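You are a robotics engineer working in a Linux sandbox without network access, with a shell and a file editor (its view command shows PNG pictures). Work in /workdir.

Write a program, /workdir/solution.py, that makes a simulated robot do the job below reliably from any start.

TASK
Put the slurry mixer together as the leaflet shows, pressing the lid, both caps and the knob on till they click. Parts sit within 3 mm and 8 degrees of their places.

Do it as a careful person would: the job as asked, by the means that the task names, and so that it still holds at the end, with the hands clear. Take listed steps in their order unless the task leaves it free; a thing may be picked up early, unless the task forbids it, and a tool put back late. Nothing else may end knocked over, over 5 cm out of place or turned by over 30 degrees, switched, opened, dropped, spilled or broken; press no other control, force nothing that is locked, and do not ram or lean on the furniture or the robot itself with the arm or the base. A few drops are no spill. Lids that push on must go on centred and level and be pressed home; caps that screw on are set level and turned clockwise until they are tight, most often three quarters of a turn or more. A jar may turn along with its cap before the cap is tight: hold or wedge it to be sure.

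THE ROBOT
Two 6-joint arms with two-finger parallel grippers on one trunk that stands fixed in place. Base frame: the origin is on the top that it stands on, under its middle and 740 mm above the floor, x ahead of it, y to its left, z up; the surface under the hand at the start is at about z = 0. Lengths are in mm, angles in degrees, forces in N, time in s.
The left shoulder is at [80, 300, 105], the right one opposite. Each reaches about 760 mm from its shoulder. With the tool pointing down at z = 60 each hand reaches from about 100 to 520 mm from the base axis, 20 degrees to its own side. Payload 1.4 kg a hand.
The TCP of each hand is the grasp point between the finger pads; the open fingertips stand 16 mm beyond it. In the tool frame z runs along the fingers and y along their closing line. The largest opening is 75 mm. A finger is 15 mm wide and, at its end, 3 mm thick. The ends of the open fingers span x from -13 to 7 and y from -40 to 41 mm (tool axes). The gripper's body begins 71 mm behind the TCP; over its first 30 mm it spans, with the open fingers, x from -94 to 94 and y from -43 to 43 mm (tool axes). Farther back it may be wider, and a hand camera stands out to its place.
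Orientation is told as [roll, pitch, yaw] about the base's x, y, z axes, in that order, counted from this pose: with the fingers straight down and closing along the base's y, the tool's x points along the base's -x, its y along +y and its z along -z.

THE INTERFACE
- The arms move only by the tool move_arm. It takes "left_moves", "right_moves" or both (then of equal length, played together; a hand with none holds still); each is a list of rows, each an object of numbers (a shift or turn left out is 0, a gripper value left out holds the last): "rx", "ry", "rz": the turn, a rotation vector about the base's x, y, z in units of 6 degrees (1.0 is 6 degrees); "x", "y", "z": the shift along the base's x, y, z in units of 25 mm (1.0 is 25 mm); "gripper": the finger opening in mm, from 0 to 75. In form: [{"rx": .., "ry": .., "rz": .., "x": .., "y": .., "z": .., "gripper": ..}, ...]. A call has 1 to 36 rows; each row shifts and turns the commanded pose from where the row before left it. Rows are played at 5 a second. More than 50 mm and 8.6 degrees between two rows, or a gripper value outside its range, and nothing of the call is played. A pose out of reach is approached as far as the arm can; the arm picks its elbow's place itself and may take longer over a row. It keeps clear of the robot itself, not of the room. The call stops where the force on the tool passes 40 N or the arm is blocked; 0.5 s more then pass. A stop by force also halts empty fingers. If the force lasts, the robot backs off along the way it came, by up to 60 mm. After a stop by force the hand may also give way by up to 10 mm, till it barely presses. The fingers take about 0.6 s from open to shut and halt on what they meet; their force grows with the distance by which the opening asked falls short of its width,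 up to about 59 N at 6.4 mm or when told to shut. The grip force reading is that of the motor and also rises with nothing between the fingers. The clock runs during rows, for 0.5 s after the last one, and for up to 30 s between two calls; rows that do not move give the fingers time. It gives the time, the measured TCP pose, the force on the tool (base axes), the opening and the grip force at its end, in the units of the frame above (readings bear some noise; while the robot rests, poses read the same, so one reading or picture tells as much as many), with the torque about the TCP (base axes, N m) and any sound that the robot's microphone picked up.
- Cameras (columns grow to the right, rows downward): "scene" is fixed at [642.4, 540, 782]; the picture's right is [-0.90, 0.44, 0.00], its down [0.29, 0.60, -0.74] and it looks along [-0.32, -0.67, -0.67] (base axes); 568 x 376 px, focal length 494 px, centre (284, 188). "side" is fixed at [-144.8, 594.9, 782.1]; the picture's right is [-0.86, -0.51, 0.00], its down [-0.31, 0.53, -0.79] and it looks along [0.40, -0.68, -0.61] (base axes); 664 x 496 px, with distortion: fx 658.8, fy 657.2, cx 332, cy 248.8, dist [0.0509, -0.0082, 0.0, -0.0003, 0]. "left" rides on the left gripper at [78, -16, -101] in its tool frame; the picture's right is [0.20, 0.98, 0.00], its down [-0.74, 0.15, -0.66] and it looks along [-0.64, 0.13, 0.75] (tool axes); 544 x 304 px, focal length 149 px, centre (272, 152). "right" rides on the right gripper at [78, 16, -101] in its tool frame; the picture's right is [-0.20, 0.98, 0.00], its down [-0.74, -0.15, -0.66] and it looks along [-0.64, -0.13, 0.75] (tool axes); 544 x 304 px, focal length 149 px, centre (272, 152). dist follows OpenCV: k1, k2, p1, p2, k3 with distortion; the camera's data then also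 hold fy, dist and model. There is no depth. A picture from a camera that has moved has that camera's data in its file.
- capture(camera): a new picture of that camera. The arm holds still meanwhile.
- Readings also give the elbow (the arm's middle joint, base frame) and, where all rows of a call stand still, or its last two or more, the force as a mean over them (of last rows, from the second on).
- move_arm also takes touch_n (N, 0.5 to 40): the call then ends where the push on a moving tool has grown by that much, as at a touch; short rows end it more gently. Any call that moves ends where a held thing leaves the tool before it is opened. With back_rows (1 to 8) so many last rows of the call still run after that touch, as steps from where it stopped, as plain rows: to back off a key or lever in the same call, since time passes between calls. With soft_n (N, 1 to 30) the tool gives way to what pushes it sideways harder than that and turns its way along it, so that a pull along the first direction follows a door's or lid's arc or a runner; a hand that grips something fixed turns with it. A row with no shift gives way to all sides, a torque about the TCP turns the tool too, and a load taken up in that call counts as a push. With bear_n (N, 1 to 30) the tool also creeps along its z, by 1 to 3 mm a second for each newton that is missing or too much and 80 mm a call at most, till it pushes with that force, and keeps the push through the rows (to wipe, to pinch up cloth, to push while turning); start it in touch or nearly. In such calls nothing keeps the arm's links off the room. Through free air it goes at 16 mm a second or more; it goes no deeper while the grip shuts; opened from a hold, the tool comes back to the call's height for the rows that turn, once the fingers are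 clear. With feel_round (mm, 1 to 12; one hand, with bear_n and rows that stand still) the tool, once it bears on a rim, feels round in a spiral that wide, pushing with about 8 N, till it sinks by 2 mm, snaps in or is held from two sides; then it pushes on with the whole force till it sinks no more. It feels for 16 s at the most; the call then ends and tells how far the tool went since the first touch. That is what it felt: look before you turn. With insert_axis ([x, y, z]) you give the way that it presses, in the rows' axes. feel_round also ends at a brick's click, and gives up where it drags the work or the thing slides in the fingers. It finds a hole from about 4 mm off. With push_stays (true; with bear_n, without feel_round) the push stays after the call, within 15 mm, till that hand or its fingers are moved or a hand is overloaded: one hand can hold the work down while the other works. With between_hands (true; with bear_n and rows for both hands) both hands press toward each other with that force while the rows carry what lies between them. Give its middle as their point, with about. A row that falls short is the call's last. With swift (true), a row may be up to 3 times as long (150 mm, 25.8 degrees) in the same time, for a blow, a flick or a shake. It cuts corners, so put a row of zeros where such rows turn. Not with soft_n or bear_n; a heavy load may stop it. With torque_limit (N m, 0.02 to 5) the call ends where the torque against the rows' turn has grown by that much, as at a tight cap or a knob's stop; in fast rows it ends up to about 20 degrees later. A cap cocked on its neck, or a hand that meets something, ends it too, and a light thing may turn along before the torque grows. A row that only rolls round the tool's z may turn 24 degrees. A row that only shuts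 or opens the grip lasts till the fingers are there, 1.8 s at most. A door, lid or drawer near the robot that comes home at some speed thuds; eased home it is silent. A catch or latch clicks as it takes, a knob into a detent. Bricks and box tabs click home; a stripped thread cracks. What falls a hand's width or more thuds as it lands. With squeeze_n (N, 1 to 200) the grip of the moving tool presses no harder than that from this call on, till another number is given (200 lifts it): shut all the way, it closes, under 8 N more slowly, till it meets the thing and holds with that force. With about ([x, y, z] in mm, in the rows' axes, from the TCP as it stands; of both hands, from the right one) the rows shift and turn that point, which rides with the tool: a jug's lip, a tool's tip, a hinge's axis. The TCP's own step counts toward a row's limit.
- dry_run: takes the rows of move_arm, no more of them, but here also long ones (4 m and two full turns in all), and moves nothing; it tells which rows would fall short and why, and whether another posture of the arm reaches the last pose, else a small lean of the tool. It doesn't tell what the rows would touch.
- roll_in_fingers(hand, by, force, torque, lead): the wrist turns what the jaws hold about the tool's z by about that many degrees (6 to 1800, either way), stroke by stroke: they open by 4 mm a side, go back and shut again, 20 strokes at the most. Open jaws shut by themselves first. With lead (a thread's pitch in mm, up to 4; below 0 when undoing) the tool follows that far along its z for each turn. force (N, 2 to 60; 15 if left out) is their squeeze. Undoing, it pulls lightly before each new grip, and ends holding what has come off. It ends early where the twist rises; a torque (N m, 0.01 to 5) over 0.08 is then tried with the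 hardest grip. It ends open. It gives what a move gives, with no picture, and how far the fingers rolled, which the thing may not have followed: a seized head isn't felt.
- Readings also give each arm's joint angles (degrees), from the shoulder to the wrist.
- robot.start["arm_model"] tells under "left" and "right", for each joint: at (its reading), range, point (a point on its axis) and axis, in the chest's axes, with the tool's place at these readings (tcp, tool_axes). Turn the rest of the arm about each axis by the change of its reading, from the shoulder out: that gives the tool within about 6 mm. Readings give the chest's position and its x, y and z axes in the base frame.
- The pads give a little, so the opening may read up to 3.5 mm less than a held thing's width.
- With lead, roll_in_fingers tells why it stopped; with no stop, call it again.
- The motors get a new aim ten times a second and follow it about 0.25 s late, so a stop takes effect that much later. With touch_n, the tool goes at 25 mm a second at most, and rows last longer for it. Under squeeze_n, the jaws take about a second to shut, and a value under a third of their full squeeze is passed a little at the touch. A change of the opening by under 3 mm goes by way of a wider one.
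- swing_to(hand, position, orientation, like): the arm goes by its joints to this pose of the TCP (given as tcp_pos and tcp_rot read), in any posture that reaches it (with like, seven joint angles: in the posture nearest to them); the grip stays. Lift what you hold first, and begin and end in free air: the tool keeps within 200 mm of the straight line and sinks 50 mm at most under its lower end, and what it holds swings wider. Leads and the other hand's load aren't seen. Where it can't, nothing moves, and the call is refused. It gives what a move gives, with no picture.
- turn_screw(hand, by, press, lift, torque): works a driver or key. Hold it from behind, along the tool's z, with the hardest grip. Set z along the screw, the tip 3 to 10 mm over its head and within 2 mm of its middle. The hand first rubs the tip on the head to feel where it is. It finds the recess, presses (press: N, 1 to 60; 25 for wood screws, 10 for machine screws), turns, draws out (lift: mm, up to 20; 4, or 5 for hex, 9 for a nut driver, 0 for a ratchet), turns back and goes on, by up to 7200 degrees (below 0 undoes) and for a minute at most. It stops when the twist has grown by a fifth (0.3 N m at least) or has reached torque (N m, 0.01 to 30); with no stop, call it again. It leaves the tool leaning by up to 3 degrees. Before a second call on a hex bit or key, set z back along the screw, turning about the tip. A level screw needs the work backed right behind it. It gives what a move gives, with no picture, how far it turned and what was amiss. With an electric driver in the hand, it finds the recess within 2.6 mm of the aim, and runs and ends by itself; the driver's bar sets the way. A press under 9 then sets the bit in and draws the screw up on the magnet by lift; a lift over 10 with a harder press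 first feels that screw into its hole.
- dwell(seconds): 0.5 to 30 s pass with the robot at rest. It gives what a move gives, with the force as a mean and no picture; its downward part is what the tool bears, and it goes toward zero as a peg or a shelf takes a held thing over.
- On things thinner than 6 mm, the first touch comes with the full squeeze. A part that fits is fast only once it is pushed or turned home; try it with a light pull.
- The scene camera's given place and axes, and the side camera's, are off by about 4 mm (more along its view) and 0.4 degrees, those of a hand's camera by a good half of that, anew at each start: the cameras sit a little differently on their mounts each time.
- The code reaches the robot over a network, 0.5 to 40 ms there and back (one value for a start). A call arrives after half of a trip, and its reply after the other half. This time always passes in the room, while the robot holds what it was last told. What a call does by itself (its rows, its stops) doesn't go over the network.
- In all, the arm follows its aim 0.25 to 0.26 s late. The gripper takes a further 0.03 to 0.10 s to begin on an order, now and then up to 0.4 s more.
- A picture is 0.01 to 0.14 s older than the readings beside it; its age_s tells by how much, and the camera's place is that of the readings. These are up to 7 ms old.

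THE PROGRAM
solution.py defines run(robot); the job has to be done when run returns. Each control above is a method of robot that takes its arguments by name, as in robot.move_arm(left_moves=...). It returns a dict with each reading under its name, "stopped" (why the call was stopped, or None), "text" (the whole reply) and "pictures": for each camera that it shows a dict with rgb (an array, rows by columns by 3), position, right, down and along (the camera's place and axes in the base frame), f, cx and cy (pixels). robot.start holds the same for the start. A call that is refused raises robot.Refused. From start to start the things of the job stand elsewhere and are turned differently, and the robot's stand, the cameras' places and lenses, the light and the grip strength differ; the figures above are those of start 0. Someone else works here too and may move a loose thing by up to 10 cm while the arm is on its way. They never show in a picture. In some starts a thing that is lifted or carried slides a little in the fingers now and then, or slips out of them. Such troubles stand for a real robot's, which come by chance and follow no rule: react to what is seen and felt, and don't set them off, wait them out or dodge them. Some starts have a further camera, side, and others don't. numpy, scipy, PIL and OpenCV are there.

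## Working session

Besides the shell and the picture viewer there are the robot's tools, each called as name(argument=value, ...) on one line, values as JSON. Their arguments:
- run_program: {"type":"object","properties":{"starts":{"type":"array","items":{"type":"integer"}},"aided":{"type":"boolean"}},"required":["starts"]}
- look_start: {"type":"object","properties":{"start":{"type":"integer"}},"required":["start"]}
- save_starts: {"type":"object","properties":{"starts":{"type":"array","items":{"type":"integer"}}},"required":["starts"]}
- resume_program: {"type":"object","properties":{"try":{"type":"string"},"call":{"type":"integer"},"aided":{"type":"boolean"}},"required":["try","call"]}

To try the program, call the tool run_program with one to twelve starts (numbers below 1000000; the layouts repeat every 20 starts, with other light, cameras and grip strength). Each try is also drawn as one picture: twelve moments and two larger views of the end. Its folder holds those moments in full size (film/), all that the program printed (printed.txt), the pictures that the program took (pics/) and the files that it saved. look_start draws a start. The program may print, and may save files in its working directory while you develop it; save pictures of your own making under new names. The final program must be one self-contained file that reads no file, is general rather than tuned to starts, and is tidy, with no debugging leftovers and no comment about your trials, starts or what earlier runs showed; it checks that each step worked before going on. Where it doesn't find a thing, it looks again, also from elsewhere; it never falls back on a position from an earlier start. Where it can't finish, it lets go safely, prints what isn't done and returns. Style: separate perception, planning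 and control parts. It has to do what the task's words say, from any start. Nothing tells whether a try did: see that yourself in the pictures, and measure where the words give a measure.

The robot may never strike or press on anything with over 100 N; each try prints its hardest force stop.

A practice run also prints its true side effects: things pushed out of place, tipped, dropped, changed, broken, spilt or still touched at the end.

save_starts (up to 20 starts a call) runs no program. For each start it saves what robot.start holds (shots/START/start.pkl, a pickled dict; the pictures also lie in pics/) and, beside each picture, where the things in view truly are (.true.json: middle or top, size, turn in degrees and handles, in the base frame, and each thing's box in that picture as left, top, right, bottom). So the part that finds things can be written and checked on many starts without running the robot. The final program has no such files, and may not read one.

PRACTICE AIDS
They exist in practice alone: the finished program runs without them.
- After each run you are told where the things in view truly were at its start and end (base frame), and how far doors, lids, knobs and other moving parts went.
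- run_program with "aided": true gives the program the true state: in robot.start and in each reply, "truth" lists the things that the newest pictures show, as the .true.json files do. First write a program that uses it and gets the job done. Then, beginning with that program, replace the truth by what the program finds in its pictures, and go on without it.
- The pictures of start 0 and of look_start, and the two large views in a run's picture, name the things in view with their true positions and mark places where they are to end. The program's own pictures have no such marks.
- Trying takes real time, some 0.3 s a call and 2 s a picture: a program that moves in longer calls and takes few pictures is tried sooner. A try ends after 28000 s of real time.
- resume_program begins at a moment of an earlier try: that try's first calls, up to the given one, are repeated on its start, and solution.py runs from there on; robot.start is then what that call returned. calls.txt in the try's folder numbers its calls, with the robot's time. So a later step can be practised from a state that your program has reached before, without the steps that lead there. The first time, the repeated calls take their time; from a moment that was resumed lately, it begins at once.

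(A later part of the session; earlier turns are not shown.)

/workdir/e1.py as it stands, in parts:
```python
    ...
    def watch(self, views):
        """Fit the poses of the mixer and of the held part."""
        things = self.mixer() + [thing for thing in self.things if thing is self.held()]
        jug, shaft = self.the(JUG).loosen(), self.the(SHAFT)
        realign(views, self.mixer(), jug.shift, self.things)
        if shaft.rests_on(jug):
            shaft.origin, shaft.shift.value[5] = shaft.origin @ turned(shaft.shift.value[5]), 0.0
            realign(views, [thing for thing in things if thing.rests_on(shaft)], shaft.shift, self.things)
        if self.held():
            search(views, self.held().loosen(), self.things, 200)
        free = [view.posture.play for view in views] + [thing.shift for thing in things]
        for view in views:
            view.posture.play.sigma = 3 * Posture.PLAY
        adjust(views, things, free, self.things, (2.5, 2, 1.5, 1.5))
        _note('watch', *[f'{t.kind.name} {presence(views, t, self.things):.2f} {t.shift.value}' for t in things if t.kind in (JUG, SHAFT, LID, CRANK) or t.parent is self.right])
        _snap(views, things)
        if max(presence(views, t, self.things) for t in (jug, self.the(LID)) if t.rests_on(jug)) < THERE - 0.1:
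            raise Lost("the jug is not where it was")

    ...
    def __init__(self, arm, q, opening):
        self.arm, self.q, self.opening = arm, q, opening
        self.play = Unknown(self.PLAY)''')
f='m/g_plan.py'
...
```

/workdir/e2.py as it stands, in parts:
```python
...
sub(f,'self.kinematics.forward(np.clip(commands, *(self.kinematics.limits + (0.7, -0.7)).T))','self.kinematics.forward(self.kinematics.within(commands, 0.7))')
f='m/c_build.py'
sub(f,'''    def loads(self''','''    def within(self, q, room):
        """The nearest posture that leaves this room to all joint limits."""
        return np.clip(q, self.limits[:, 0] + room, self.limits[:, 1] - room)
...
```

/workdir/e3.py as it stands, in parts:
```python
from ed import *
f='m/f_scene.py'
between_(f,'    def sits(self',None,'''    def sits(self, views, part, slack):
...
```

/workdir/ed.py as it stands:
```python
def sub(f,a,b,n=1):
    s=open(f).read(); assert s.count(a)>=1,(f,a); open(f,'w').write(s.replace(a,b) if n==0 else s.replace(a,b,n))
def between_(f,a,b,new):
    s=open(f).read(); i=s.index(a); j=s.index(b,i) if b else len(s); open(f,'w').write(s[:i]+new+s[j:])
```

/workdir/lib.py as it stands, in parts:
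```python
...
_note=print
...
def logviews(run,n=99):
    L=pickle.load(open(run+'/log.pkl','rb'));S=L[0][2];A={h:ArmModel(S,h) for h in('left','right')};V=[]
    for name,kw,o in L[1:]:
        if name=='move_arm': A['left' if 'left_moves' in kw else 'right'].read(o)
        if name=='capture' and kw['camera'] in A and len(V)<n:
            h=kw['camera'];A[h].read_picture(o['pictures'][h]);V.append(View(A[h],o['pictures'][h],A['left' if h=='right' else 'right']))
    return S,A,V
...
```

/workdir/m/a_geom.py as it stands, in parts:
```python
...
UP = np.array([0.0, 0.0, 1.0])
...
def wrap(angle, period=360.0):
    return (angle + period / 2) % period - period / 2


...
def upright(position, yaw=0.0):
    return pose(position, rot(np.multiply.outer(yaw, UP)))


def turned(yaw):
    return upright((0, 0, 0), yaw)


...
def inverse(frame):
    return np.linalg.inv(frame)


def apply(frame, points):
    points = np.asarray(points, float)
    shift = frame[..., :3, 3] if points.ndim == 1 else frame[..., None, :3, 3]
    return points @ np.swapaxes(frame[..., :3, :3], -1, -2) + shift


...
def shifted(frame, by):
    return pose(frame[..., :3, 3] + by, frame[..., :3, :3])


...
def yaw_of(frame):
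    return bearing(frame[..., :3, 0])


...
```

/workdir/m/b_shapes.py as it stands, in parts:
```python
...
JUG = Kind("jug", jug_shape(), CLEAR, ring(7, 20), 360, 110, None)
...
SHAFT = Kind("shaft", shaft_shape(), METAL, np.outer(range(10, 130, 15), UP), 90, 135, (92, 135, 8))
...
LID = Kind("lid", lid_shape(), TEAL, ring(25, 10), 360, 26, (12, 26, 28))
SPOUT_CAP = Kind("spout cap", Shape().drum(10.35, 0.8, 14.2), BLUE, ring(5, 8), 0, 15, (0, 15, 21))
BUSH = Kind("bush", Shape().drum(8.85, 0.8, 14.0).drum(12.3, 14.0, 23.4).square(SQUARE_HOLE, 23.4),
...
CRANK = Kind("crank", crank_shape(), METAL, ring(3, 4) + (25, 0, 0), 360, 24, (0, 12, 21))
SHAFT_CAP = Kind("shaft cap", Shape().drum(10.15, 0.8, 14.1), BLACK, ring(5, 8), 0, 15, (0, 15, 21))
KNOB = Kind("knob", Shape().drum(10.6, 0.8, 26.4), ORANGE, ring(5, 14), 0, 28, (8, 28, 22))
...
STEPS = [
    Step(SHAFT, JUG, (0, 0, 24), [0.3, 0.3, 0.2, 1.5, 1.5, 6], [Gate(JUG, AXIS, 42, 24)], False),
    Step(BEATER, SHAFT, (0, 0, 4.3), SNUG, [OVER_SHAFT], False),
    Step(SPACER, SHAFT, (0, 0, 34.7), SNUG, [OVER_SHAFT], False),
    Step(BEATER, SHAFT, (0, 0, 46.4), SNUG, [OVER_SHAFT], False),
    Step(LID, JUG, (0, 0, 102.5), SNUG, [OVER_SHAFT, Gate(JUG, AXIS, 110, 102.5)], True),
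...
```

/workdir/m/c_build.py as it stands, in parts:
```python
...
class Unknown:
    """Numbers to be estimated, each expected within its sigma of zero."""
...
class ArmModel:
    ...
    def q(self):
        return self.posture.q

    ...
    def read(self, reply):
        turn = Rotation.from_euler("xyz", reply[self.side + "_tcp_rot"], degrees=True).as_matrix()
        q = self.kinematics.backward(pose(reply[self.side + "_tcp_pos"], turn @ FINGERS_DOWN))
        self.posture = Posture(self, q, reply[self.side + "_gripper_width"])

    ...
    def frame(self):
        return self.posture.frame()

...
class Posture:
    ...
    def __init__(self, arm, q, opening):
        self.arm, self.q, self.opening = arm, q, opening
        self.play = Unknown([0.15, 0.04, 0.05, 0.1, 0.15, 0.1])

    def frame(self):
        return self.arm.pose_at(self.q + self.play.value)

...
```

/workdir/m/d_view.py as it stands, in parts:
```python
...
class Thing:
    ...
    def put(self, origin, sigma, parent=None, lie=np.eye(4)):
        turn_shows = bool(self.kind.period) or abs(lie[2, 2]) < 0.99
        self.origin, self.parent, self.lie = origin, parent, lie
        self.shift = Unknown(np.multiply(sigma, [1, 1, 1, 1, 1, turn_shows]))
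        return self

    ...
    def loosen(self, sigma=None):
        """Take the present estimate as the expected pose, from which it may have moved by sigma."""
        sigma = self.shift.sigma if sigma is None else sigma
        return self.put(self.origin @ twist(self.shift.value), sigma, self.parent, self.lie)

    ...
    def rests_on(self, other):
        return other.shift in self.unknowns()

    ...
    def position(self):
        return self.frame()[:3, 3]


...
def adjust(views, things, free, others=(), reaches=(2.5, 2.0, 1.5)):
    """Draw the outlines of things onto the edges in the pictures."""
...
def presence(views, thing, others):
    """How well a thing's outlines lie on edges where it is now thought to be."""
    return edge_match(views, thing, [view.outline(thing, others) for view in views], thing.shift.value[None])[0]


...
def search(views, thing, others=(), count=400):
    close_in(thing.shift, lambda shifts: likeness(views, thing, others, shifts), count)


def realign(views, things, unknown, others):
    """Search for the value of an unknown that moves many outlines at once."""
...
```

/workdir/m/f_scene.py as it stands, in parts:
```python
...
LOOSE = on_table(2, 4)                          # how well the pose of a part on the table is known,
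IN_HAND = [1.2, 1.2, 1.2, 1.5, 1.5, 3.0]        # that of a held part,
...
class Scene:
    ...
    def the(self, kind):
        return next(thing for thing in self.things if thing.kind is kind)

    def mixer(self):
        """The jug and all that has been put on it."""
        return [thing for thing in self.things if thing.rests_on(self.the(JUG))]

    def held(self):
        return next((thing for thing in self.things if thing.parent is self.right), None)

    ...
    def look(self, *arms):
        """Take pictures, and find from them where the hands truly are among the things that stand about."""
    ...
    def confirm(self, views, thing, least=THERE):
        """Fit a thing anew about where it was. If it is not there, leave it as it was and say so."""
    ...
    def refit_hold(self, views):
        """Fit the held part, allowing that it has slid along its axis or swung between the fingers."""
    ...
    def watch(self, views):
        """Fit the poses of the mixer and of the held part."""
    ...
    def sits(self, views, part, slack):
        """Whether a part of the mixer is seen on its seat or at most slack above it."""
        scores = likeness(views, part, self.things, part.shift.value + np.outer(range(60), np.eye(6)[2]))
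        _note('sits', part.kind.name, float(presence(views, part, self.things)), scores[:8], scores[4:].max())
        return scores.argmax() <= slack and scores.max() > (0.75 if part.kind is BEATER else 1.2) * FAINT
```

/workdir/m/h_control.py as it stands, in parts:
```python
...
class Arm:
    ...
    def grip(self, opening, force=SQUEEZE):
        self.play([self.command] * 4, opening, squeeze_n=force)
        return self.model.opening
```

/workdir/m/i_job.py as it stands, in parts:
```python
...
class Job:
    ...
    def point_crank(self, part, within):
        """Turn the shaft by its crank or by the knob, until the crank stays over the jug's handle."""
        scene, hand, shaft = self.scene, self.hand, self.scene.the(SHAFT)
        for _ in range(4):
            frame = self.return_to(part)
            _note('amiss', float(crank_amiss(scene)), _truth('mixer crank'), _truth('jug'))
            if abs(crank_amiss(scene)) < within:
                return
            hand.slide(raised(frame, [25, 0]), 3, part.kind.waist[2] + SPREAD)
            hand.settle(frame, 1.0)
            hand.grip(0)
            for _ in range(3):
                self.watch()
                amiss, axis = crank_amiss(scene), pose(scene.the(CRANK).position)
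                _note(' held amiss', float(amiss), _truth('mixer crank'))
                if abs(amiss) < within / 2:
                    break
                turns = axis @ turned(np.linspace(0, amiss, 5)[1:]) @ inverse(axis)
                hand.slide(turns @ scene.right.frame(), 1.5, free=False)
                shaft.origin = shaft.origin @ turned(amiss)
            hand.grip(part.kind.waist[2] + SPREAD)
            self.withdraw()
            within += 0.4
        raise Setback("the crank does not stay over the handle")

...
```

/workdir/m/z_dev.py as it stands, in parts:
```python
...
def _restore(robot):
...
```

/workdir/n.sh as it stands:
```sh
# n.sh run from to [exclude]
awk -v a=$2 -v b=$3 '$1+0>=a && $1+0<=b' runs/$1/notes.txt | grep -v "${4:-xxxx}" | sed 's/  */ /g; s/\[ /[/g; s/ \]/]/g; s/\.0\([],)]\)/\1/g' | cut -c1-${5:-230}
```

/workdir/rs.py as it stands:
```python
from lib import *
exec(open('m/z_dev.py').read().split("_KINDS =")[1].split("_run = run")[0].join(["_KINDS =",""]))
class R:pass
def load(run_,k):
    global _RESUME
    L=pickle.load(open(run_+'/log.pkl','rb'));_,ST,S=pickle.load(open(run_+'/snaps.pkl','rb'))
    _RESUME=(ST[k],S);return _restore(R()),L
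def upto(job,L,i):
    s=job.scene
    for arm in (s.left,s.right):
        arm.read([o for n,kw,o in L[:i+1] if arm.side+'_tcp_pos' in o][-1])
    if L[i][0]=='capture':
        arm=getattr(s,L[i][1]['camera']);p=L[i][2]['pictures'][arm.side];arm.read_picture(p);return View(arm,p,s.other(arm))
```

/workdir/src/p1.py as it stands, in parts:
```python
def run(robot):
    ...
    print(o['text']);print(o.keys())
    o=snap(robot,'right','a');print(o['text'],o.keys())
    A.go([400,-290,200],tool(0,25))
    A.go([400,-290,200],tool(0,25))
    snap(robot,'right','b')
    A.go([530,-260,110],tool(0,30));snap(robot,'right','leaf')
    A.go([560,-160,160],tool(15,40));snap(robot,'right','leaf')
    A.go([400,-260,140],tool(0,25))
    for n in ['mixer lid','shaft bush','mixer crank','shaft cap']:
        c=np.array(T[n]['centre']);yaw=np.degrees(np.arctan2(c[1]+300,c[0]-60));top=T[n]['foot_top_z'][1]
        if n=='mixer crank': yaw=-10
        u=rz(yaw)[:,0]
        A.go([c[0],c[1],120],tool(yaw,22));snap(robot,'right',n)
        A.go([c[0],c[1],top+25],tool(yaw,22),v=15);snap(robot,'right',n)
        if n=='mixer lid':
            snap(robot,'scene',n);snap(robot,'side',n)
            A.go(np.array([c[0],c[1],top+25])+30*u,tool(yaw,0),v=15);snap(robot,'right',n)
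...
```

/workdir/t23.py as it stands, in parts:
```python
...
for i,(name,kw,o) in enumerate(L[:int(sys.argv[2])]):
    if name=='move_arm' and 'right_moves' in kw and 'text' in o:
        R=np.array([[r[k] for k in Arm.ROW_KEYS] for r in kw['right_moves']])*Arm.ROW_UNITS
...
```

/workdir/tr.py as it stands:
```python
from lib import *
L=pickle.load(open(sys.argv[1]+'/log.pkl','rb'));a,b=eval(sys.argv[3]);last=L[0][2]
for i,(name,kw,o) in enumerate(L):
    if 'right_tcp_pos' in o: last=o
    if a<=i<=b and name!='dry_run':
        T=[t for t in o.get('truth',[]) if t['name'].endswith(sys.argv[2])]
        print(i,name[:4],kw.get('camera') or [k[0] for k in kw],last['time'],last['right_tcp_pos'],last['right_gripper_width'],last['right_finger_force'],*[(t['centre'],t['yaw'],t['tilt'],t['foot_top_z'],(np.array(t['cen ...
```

View /workdir/v/a.png

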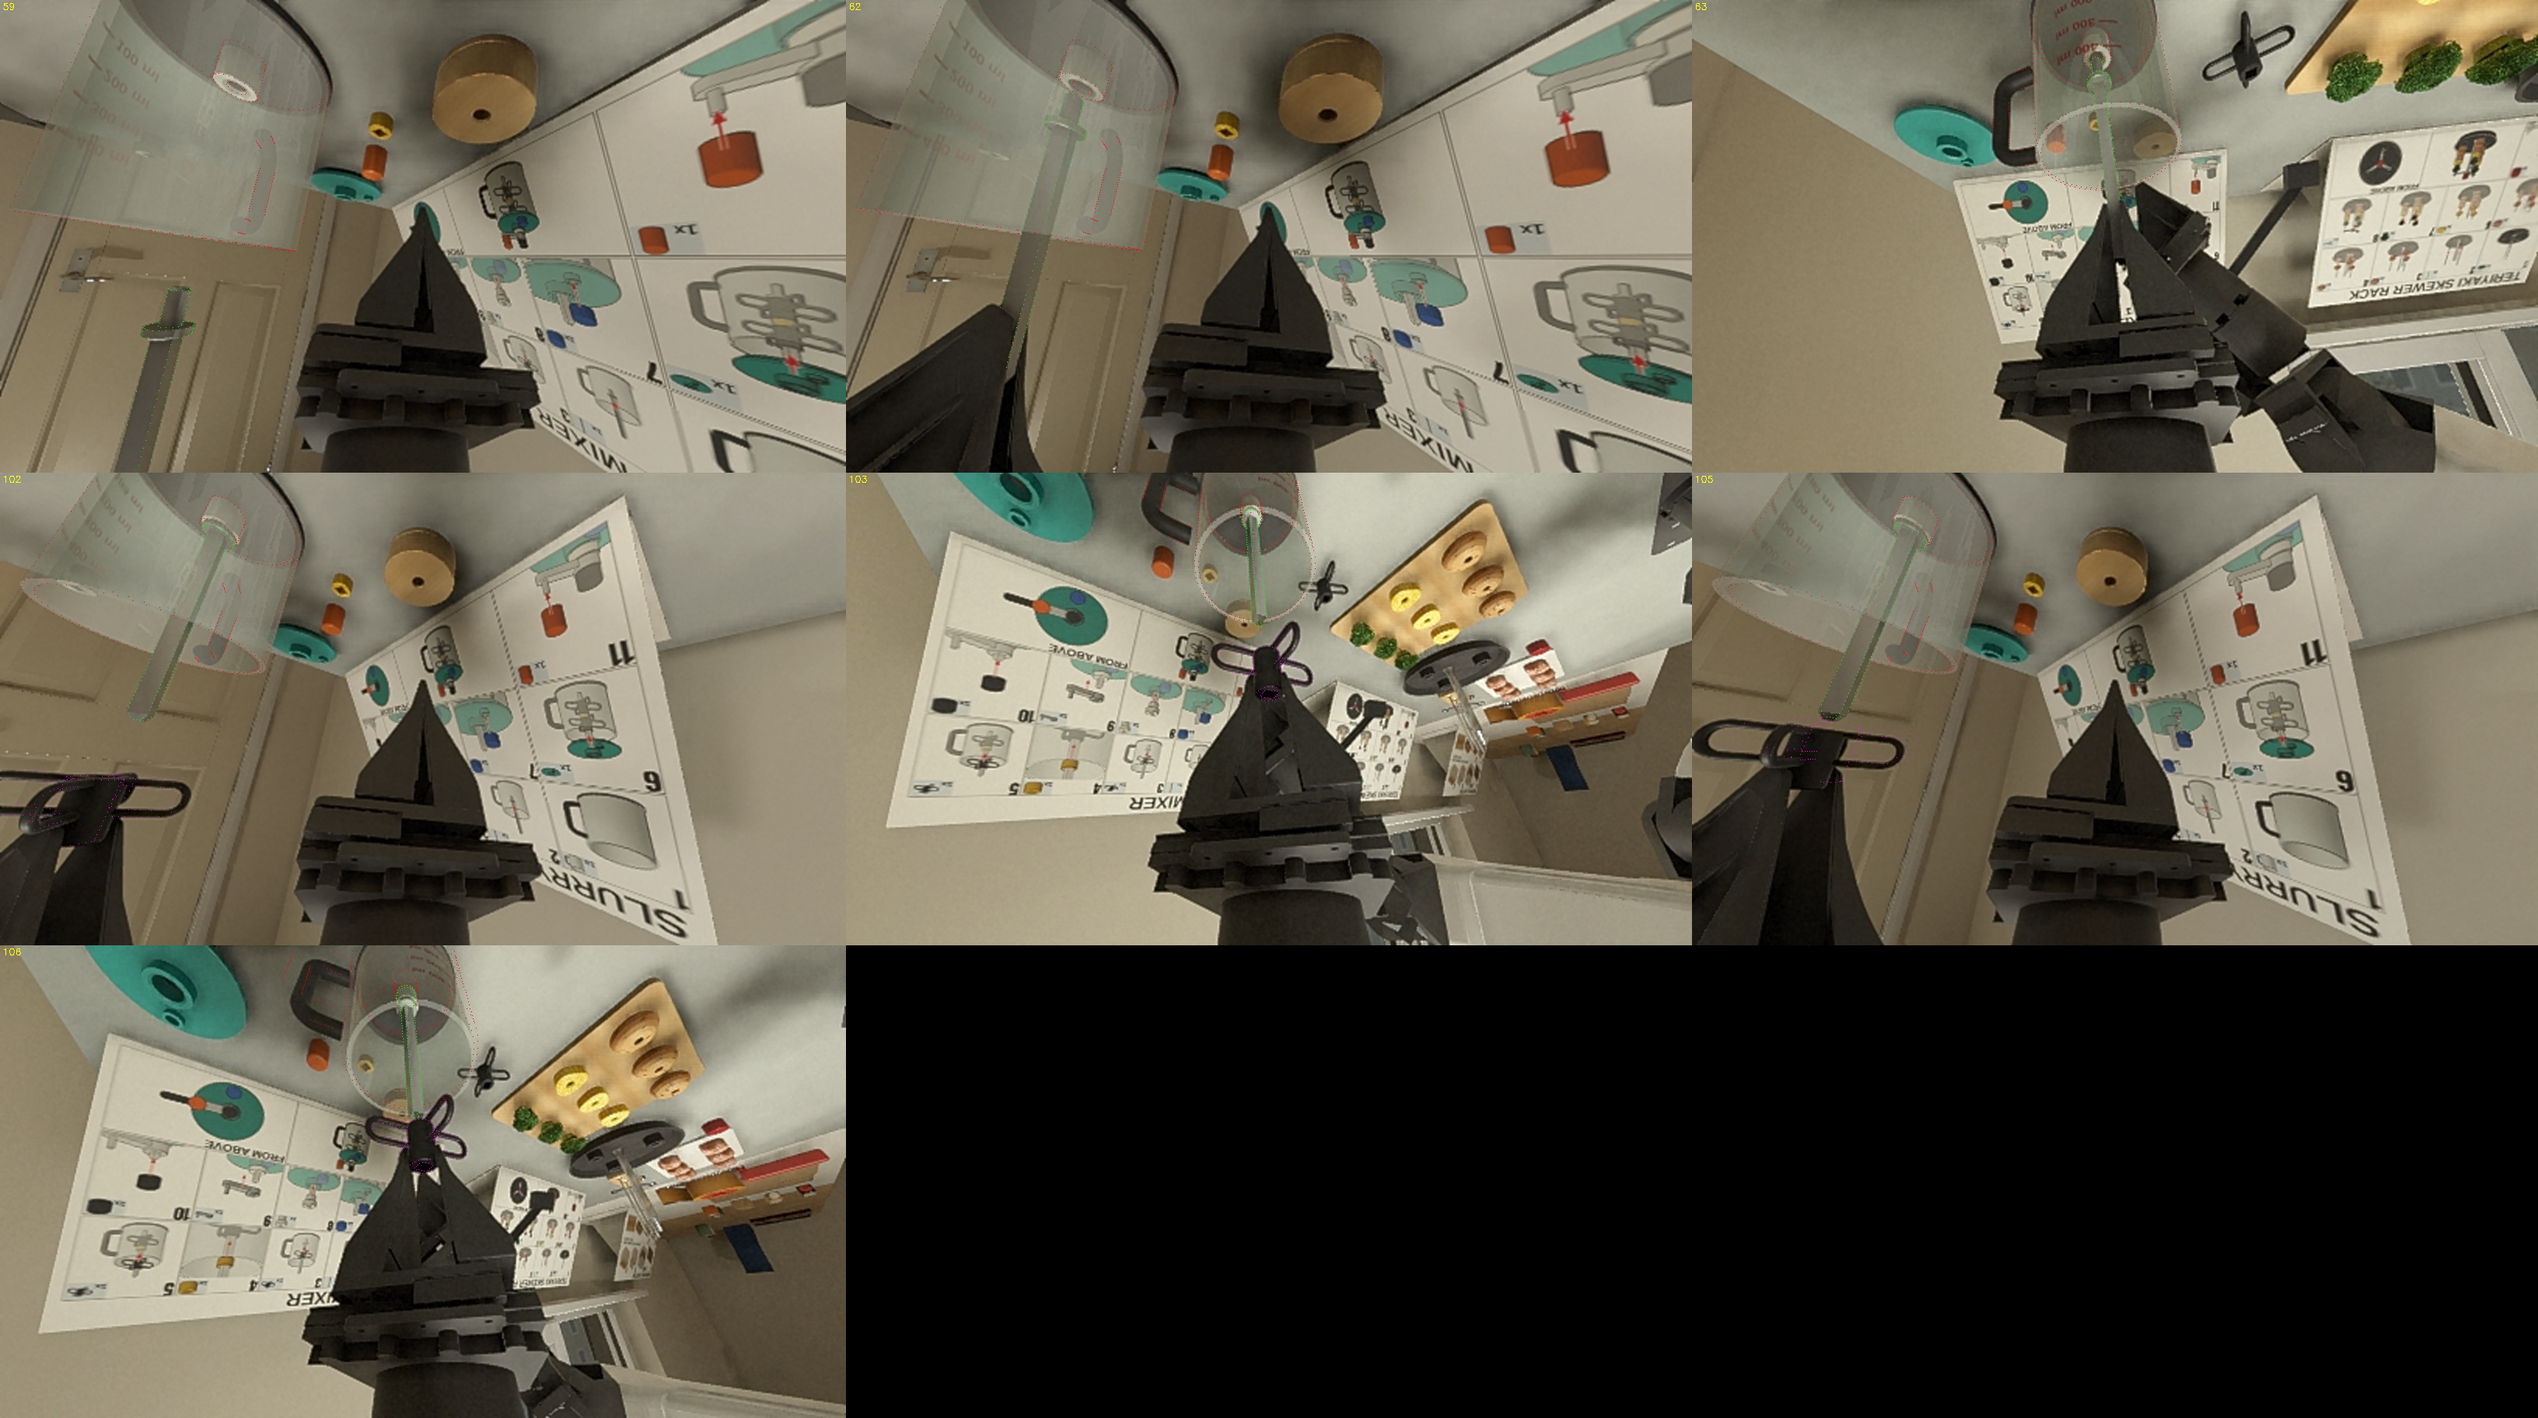

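```bash
cd /workdir && cat > rp.py <<'EOF'
# replay perception on a logged run: rp.py run [steps] [v]
from rs import *
import lib
def quiet(*a):
    if VERB: print('   ',*[('%.2f'%x if isinstance(x,float) else x) for x in a])
VERB=len(sys.argv)>3
lib._note=quiet
TN={'shaft':'square shaft','beater':'wire beater','spacer':'beater spacer','lid':'mixer lid','spout cap':'spout cap','bush':'shaft bush','crank':'mixer crank','shaft cap':'shaft cap','knob':'crank knob','jug':'mixer jug'}
def mid(t):
    k=t.kind;return apply(t.frame(),(20*(k in(JUG,CRANK)),0,58.5 if k is SHAFT else k.height/2))
def err(t,T):
    c=[np.array(x['centre']) for x in T if x['name']==TN[t.kind.name]]
    return min((mid(t)-x for x in c),key=norm) if c else np.full(3,np.nan)
def replay(run_,steps):
    L=pickle.load(open(run_+'/log.pkl','rb'));_,ST,S=pickle.load(open(run_+'/snaps.pkl','rb'));keys=sorted(ST)
    N={}
    for l in open(run_+'/notes.txt'):
        w=l.split()
        if w and w[0].isdigit(): N.setdefault(int(w[0]),[]).append(w[1])
    out=[]
    for n,(k,k2) in enumerate(zip(keys,keys[1:]+[len(L)-1])):
        if n not in steps: continue
        if n==min(steps) or broke:
            import rs;rs._RESUME=(ST[k],S);job=rs._restore(R());s=job.scene;jug0=s.the(JUG).position
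        step=STEPS[n];part=next(t for t in s.things if t.kind is step.kind and t not in s.mixer());E=[];D=[];broke=False;sit='';P=[]
        class Rb:
            def capture(_,camera): return L[q.pop(0)][2]
        s.robot=Rb();q=[]
        for i in range(k+1,k2+1):
            name,kw,o=L[i];ev=N.get(i,[])
            if 'SETBACK' in ev: broke=True
            if name=='move_arm':
                arm=s.left if 'left_moves' in kw else s.right;arm.read(o)
                if L[i-1][0]=='dry_run': arm.drift.value=np.zeros(6)
                if 'grip' in ev:
                    local=inverse(arm.frame())@part.frame();m=apply(local,(part.kind.waist[0]+6)*UP);part.put(shifted(local,(0,-m[1],0)),IN_HAND,arm)
                elif 'squeeze_n' in kw and part is s.held() and kw['right_moves'][0]['gripper']>0:
                    if part.position[2]<15 and part.kind is not SHAFT: part.put(upright(part.position*(1,1,0),yaw_of(part.frame())),LOOSE)
                    else:
                        host=s.the(step.host);turn=yaw_of(inverse(host.frame())@part.frame())
                        if step.host is SHAFT: turn-=wrap(turn,90)
                        part.put(upright(step.seat,turn),step.play,host)
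            if name=='capture':
                q.append(i)
                if set(ev)&{'confirm','hold','watch'}:
                    views=s.look(*[getattr(s,L[j][1]['camera']) for j in q])
                    if 'confirm' in ev: s.confirm(views,part)
                    if 'hold' in ev: s.refit_hold(views)
                    if 'watch' in ev:
                        try: s.watch(views)
                        except Lost: broke=True
                        if len(views)>1:
                            D.append(np.r_[s.left.drift.value[:3],s.right.drift.value[:3]]);P.append(presence(views,s.the(JUG),s.things))
                            if part is s.held():
                                E.append(err(part,o['truth'])-err(s.the(JUG),o['truth']))
                                if VERB: print(i,'ERR',E[-1],'jug',s.the(JUG).position-jug0)
                    if 'sits' in ev: sit+='YN'[not s.sits(views,part,3)]
            if broke: break
        if E:
            E=np.array(E);D=np.array(D)
            print(run_[5:],'%-9s'%part.kind.name,'err',np.nanmean(E,0).round(1),'sd',np.nanstd(E,0).round(1),'drift',abs(D[:,:3]).max().round(1),abs(D[:,3:]).max().round(1),'jitter',np.diff(D[:,3:],axis=0).std().round(2),'jug',(s.the(JUG).position-jug0)[:2].round(1),'%.2f'%np.mean(P),sit,'broke'*broke,flush=True)
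for r in sys.argv[1].split(','): replay('runs/'+r,eval(sys.argv[2]) if len(sys.argv)>2 else range(10))
EOF
cat > e5.py <<'EOF'
from ed import *
f='m/f_scene.py'
between_(f,'''        jug, shaft = self.the(JUG).loosen()''','''        _note('watch\'''','''        jug, shaft = self.the(JUG), self.the(SHAFT)
        if np.any(abs(jug.shift.value) > 1.5 * jug.shift.sigma):
            jug.loosen()
        if shaft.rests_on(jug):
            shaft.origin, shaft.shift.value[5] = shaft.origin @ turned(shaft.shift.value[5]), 0.0
            realign(views, [thing for thing in things if thing.rests_on(shaft)], shaft.shift, self.things)
        if self.held():
            search(views, self.held().loosen(), self.things, 200)
        adjust(views, self.things, [view.arm.drift for view in views] + [thing.shift for thing in things])
''')
f='m/c_build.py'
sub(f,'''    PLAY = np.array([0.15, 0.04, 0.05, 0.1, 0.15, 0.1])

''','')
sub(f,'Unknown(self.PLAY)','Unknown([0.15, 0.04, 0.05, 0.1, 0.15, 0.1])')
EOF
python3 e5.py; (python3 rp.py 019_start14,019_start3,018_start6 > o1.txt 2>&1 & python3 rp.py 019_start8 > o2.txt 2>&1; wait; cat o1.txt o2.txt | sed 's/  */ /g')
```

```text
019_start14 shaft err [-0.3 -0.3 -0.3] sd [0.3 0.3 0.4] drift 2.0 1.3 jitter 0.29 jug [0.5 0.2] 0.51 Y 
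019_start14 beater err [-0. 0.1 -0. ] sd [0.4 0.6 0.4] drift 1.9 1.4 jitter 0.56 jug [ 0.2 -0. ] 0.53 NNN broke
019_start3 shaft err [-0.1 -0.1 0.5] sd [0.4 0.4 0.4] drift 2.5 1.3 jitter 0.49 jug [0.8 0.4] 0.50 YYN broke
numpy/_core/_methods.py:222: RuntimeWarning: Degrees of freedom <= 0 for slice
 ret = _var(a, axis=axis, dtype=dtype, out=out, ddof=ddof,
numpy/_core/_methods.py:180: RuntimeWarning: invalid value encountered in divide
 arrmean = um.true_divide(arrmean, div, out=arrmean,
numpy/_core/_methods.py:214: RuntimeWarning: invalid value encountered in scalar divide
 ret = ret.dtype.type(ret / rcount)
018_start6 shaft err [ 0.2 0.1 -0. ] sd [0. 0. 0.] drift 3.9 1.9 jitter nan jug [0.3 0.4] 0.54 broke
018_start6 beater err [ 1.4 0. -0.3] sd [0.3 0.3 0.2] drift 2.2 1.4 jitter 0.46 jug [-2.3 1.4] 0.59 Y 
018_start6 spacer err [ 0.8 -0.1 -0.1] sd [0.5 0.4 0.4] drift 3.2 1.8 jitter 0.44 jug [-2.1 1.8] 0.53 Y 
018_start6 beater err [ 1. 0. -0.1] sd [0.3 0.3 0.2] drift 3.8 2.0 jitter 0.52 jug [-2. 2.2] 0.56 NYY broke
019_start8 shaft err [ 0.3 -0.4 -0.3] sd [0.3 0.4 0.5] drift 0.8 1.5 jitter 0.66 jug [0.7 1.5] 0.63 Y 
019_start8 beater err [ 0.1 -0. -0. ] sd [0.4 0.2 0.3] drift 1.6 1.6 jitter 0.53 jug [0.1 1.1] 0.58 Y 
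019_start8 spacer err [-0. 0.1 0. ] sd [0.3 0.4 0.2] drift 1.3 1.5 jitter 0.47 jug [-0.2 0.5] 0.60 Y 
019_start8 beater err [-0.2 -0.4 -0. ] sd [0.4 0.4 0.3] drift 1.6 1.8 jitter 0.4 jug [0.2 0.9] 0.56 Y 
019_start8 lid err [-0.1 -0.2 0.7] sd [0.3 0.3 0.3] drift 2.1 1.3 jitter 0.49 jug [0.3 0.5] 0.64 
019_start8 spout cap err [ 0. -0. -0.2] sd [0.3 0.3 0.3] drift 1.8 1.0 jitter 0.39 jug [0.6 1.3] 0.61 
019_start8 bush err [ 0.9 -0.5 0.3] sd [0.4 0.4 0.1] drift 1.4 1.1 jitter 0.29 jug [0.6 0.8] 0.52 Y 
019_start8 crank err [ 0.3 -0.4 0.4] sd [0.3 0.3 0.2] drift 2.2 1.2 jitter 0.4 jug [0.9 1.1] 0.60 Y 
019_start8 shaft cap err [ 0.6 0.3 -0.8] sd [0.3 0.4 0.1] drift 2.3 2.0 jitter 0.38 jug [0.4 1.4] 0.51 
019_start8 knob err [ 0.1 -0. -0.8] sd [0.4 0.3 0.4] drift 2.7 1.6 jitter 0.5 jug [0.7 1.5] 0.64 Y 
```

```bash
cd /workdir && sh n.sh 019_start2 350 440 "settle\|drift\|confirm\|down\|watch" 170 | head -50; grep -h "RESYNC\|TEXT" runs/019*/notes.txt | grep -v heard | cut -c1-200
```

```text
352 lined [0.48 -0.82 2.69] miss [0.82 -1.04 -0.32 0.1 0.36 -0.]
353 in [0.07 0.19 -20.62] [1.6, 1.1, 1.5]
355 seen [0. -0.95 -20.7] [([449, -112, 150], -155, 2, [138, 162])]
358 lined [-0.17 0.11 6.84] miss [0.01 -0.48 -1.16 -0.03 0.25 -0.28]
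361 lined [0.8 0.15 2.78] miss [-0.64 0.4 0.06 -0.05 -0.37 0.19]
362 in [0.34 -0.43 -13.03] [-1.4, 0.8, 1.4]
364 seen [0.08 -0.15 -12.43] [([449, -111, 127], -153, 2, [115, 139])]
368 sits bush 0.62 [0.62 0.56 0.36 0.23 0.16 0.16 0.18 0.2] 0.20
368 placed bush [([449, -111, 126], -153, 0, [115, 138])] [([439, -94, 55], 118, 0, [0, 110])]
370 SAVE 7 cpu 121
370 grasp crank -4.98 False tilt 25 [0. 3. 127. 56. 65. -91.] [8. -8. 138. 28. 91. 2.]
379 grip 20.20
381 hold 0.70 0.68 [-0.52 -0.04 1. 1.45 -0.07 -0.36] [-1.19 -0.2 2.02 1.52 -0.78 -0.44] 20.20
384 hold 0.57 0.57 [-0.12 0.1 -0.15 -0.07 0.11 -0.03] [-0.98 -0.08 0.97 -0.06 -0.59 -0.1] 20.20
388 grasp crank 13.16 True tilt 50 [-5. -25. 164. -0. 65. -22.] [38. 27. 72. 70. 140. 71.]
395 grip 20.80
397 hold 0.54 0.54 [-0.09 0.19 0.53 -1.49 -0.41 -1.16] [-0.17 0.21 0.68 -1.54 -0.44 -1.11] 20.80
400 hold 0.54 0.54 [-0.26 0.02 0.46 -0.45 -0.36 0.79] [-0.69 -0.02 1.15 -0.58 -0.6 1.17] 20.80
404 no way right [60. -37. 155. 17. 93. 2.]
407 hold 0.56 0.57 [0.26 -0.01 0.07 0.48 0.3 -0.91] [0.01 -0.03 0.46 0.42 0.24 -0.79] 20.80
411 grasp crank 13.64 True tilt 50 [-10. -20. 157. 9. 56. -34.] [38. 26. 73. 71. 139. 70.]
418 grip 20.50
420 hold 0.50 0.52 [0.27 0.73 1.02 -1.08 0.3 -0.86] [-0.75 0.77 2.72 -1.29 0.06 -0.48] 20.50
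423 hold 0.54 0.54 [-0.37 -0.49 0.49 0.09 -0.47 1.14] [-0.32 -0.52 0.37 0.27 -0.4 1.] 20.50
427 hold 0.58 0.58 [0.04 0.11 -0.13 0.04 -0.25 0.09] [0.05 0.11 -0.17 0.04 -0.25 0.07] 20.50
428 SETBACK there is no way to carry it
429 SETBACK there is no way to carry it
430 SETBACK there is no way to carry it
431 SETBACK there is no way to carry it
432 SETBACK there is no way to carry it
433 SETBACK there is no way to carry it
434 SETBACK there is no way to carry it
435 SETBACK there is no way to carry it
436 SETBACK there is no way to carry it
436 END cpu 140
293 RESYNC [ 0.12 -0.9   1.62 -0.93  0.1   0.04]
308 RESYNC [-0.   -1.08  1.9  -1.18 -0.28 -0.05]
323 RESYNC [-0.09 -0.95  2.12 -1.16 -0.19 -0.06]
335 RESYNC [ 0.22  0.79 -1.42  1.03  0.14  0.3 ]
352 RESYNC [ 0.07 -0.75  1.48 -1.05  0.12  0.23]
409 RESYNC [-0.08 -0.03  0.18 -1.65 -0.16 -0.3 ]
414 RESYNC [-0.56 -2.29  3.82 -2.22 -1.32 -0.62]
450 RESYNC [ 0.06 -0.46  1.24 -1.45  0.02 -0.08]
463 RESYNC [ 0.29 -0.71  1.3  -1.59 -0.03  0.12]
466 RESYNC [-0.4  -0.98  2.   -0.91 -0.86 -0.21]
535 RESYNC [ 0.06  0.64 -1.37  0.61  0.41  0.16]
549 RESYNC [-0.24 -2.09  3.41 -1.36 -0.4   0.1 ]
556 RESYNC [ 0.25  1.51 -2.28  1.01  0.35  0.03]
592 RESYNC [ 0.09 -0.97  1.72 -0.83 -0.08  0.17]
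251 TEXT stopped in row 10 (right hand): the held thing left the tool; the commanded pose is now the measured one
262 RESYNC [-0.04  0.85 -2.04  1.13 -0.11 -0.18]
277 RESYNC [ 0.15 -0.81  2.63 -1.09  0.1   0.12]
284 RESYNC [-0.99  1.41 -2.    1.38 -1.56 -0.64]
423 RESYNC [ 0.9   0.25  3.04 -3.17 -0.58  1.12]
424 TEXT right hand out of reach, approached as far as the arm can: row 3 (row 3: the arm would meet the robot's body; short by 3.0 mm and 0.0 degrees)
450 RESYNC [ 0.24  1.25 -2.47  1.33  0.22  0.52]
```

```bash
cd /workdir && python3 tr.py runs/019_start7 lid 243,256 | cut -c1-150; python3 tr.py runs/018_start5 beater 100,125 | grep move | cut -c1-130; grep -n "waist" m/*.py | cut -c1-170
```

```text
243 move ['l'] 605.7 [356.9, -114.9, 197.7] 28.4 0.1 ([326.0, -287.0, 13.0], -132.0, 0, [0.0, 26.0], [-31.0, -172.0, -185.0])
245 move ['r'] 611.9 [326.4, -277.1, 87.8] 44.4 0.0 ([326.0, -287.0, 13.0], -132.0, 0, [0.0, 26.0], [-0.0, -10.0, -75.0])
246 capt right 611.9 [326.4, -277.1, 87.8] 44.4 0.0 ([326.0, -287.0, 13.0], -132.0, 0, [0.0, 26.0], [-0.0, -10.0, -75.0])
247 move ['r'] 615.6 [322.5, -283.9, 52.5] 44.4 0.0 ([326.0, -287.0, 13.0], -132.0, 0, [0.0, 26.0], [4.0, -3.0, -40.0])
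248 capt right 615.6 [322.5, -283.9, 52.5] 44.4 0.0 ([326.0, -287.0, 13.0], -132.0, 0, [0.0, 26.0], [4.0, -3.0, -40.0])
249 move ['r'] 619.1 [321.8, -284.0, 36.5] 44.4 0.1 ([326.0, -287.0, 13.0], -132.0, 0, [0.0, 26.0], [4.0, -3.0, -24.0])
250 move ['r', 's'] 621.0 [321.8, -284.2, 36.5] 27.4 36.5 ([326.0, -285.0, 13.0], -133.0, 0, [0.0, 26.0], [4.0, -1.0, -24.0])
251 move ['r'] 623.4 [323.1, -283.6, 75.6] 0.0 2.1 ([326.0, -286.0, 13.0], -133.0, 0, [0.0, 26.0], [3.0, -2.0, -63.0])
252 move ['r', 's'] 624.7 [323.0, -283.6, 75.4] 0.0 1.0 ([326.0, -286.0, 13.0], -133.0, 0, [0.0, 26.0], [3.0, -2.0, -62.0])
253 move ['r'] 628.2 [322.0, -283.6, 114.1] 0.0 1.7 ([326.0, -286.0, 13.0], -133.0, 0, [0.0, 26.0], [4.0, -2.0, -101.0])
255 move ['r'] 631.8 [311.0, -300.3, 248.7] 0.0 2.4 ([326.0, -286.0, 13.0], -133.0, 0, [0.0, 26.0], [15.0, 14.0, -236.0])
256 move ['r'] 634.9 [299.6, -343.1, 210.8] 0.0 1.9 ([326.0, -286.0, 13.0], -133.0, 0, [0.0, 26.0], [26.0, 57.0, -198.0])
100 move ['r'] 278.7 [272.6, -233.1, 220.3] 0.0 0.0 ([96.0, -91.0, 15.0], -21.0, 0, [0.0, 30.0], [-177.0, 142.0, -205.0]) ([285.0,
102 move ['r'] 283.3 [422.6, -229.1, 220.9] 0.0 0.1 ([96.0, -91.0, 15.0], -21.0, 0, [0.0, 30.0], [-327.0, 138.0, -206.0]) ([285.0,
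104 move ['r'] 288.0 [382.1, -65.8, 217.2] 0.0 0.1 ([96.0, -91.0, 15.0], -21.0, 0, [0.0, 30.0], [-286.0, -25.0, -202.0]) ([285.0, 
106 move ['r'] 291.8 [217.0, -102.0, 216.1] 0.0 0.1 ([96.0, -91.0, 15.0], -21.0, 0, [0.0, 30.0], [-121.0, 11.0, -201.0]) ([285.0, 
108 move ['r'] 297.4 [337.8, 89.1, 222.0] 0.0 0.1 ([96.0, -91.0, 15.0], -21.0, 0, [0.0, 30.0], [-242.0, -180.0, -207.0]) ([285.0, 
110 move ['r'] 301.9 [449.0, -10.8, 229.4] 0.0 0.3 ([96.0, -91.0, 15.0], -21.0, 0, [0.0, 30.0], [-353.0, -80.0, -214.0]) ([285.0, 
112 move ['r'] 306.3 [221.4, 50.5, 249.4] 0.0 0.1 ([96.0, -91.0, 15.0], -21.0, 0, [0.0, 30.0], [-125.0, -142.0, -234.0]) ([285.0, 
114 move ['r'] 310.2 [303.8, -112.4, 235.3] 0.0 0.1 ([96.0, -91.0, 15.0], -21.0, 0, [0.0, 30.0], [-208.0, 21.0, -220.0]) ([285.0, 
116 move ['r'] 316.0 [310.8, -300.3, 253.2] 0.0 0.0 ([96.0, -91.0, 15.0], -21.0, 0, [0.0, 30.0], [-215.0, 209.0, -238.0]) ([285.0,
118 move ['r'] 328.5 [102.2, -101.7, 88.1] 33.1 0.0 ([96.0, -91.0, 15.0], -21.0, 0, [0.0, 30.0], [-6.0, 11.0, -73.0]) ([285.0, -73
120 move ['r'] 332.1 [100.4, -101.4, 51.5] 33.1 0.0 ([96.0, -91.0, 15.0], -21.0, 0, [0.0, 30.0], [-4.0, 10.0, -36.0]) ([285.0, -73
122 move ['r'] 335.3 [99.6, -101.4, 35.2] 33.1 0.0 ([96.0, -91.0, 15.0], -21.0, 0, [0.0, 30.0], [-4.0, 10.0, -20.0]) ([285.0, -73.
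123 move ['r', 's'] 337.0 [99.7, -101.3, 35.3] 17.0 38.8 ([96.0, -92.0, 15.0], -24.0, 1, [-1.0, 31.0], [-4.0, 9.0, -20.0]) ([285.0
124 move ['r'] 340.7 [100.1, -102.5, 83.8] 17.0 38.9 ([96.0, -92.0, 64.0], -24.0, 1, [48.0, 79.0], [-4.0, 10.0, -20.0]) ([285.0, -
m/b_shapes.py:173:# waist: the lowest and highest place to hold it by, and its width there.
m/b_shapes.py:174:Kind = make_dataclass("Kind", "name shape paint core period height waist".split(), eq=False)
m/f_scene.py:135:        slack = [0, 2, 0.4 * (part.kind.waist[1] - part.kind.waist[0]), 3 if part.kind is SHAFT else 8, 0, 0]
m/g_plan.py:132:    lowest = max(LOWEST_GRIP - step.kind.waist[0] - 2.5 - seat, 0)
m/g_plan.py:173:    frames = raised(frames, kind.waist[0] + 2.5 - tips)
m/g_plan.py:177:        balls = hand_balls(kind.waist[2] + spread, lens)
m/g_plan.py:212:    space = Space(scene, arm, [part.kind.waist[2] + spread for spread in (-2, SPREAD)], [part])
m/i_job.py:119:                if self.travel(self.hand, way[0], part.kind.waist[2] + SPREAD, way):
m/i_job.py:127:        width, lifts = part.kind.waist[2], np.array([HOVER, 30, 15, 0])
m/i_job.py:145:        middle = apply(local, (part.kind.waist[0] + 6) * UP)
m/i_job.py:172:        self.hand.grip(part.kind.waist[2] + SPREAD)
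m/i_job.py:248:            hand.slide(raised(frame, [25, 0]), 3, part.kind.waist[2] + SPREAD)
m/i_job.py:260:            hand.grip(part.kind.waist[2] + SPREAD)
m/i_job.py:296:        self.hand.grip(part.kind.waist[2] + 0.7 * SPREAD)
m/i_job.py:312:        scene, width = self.scene, part.kind.waist[2]
```

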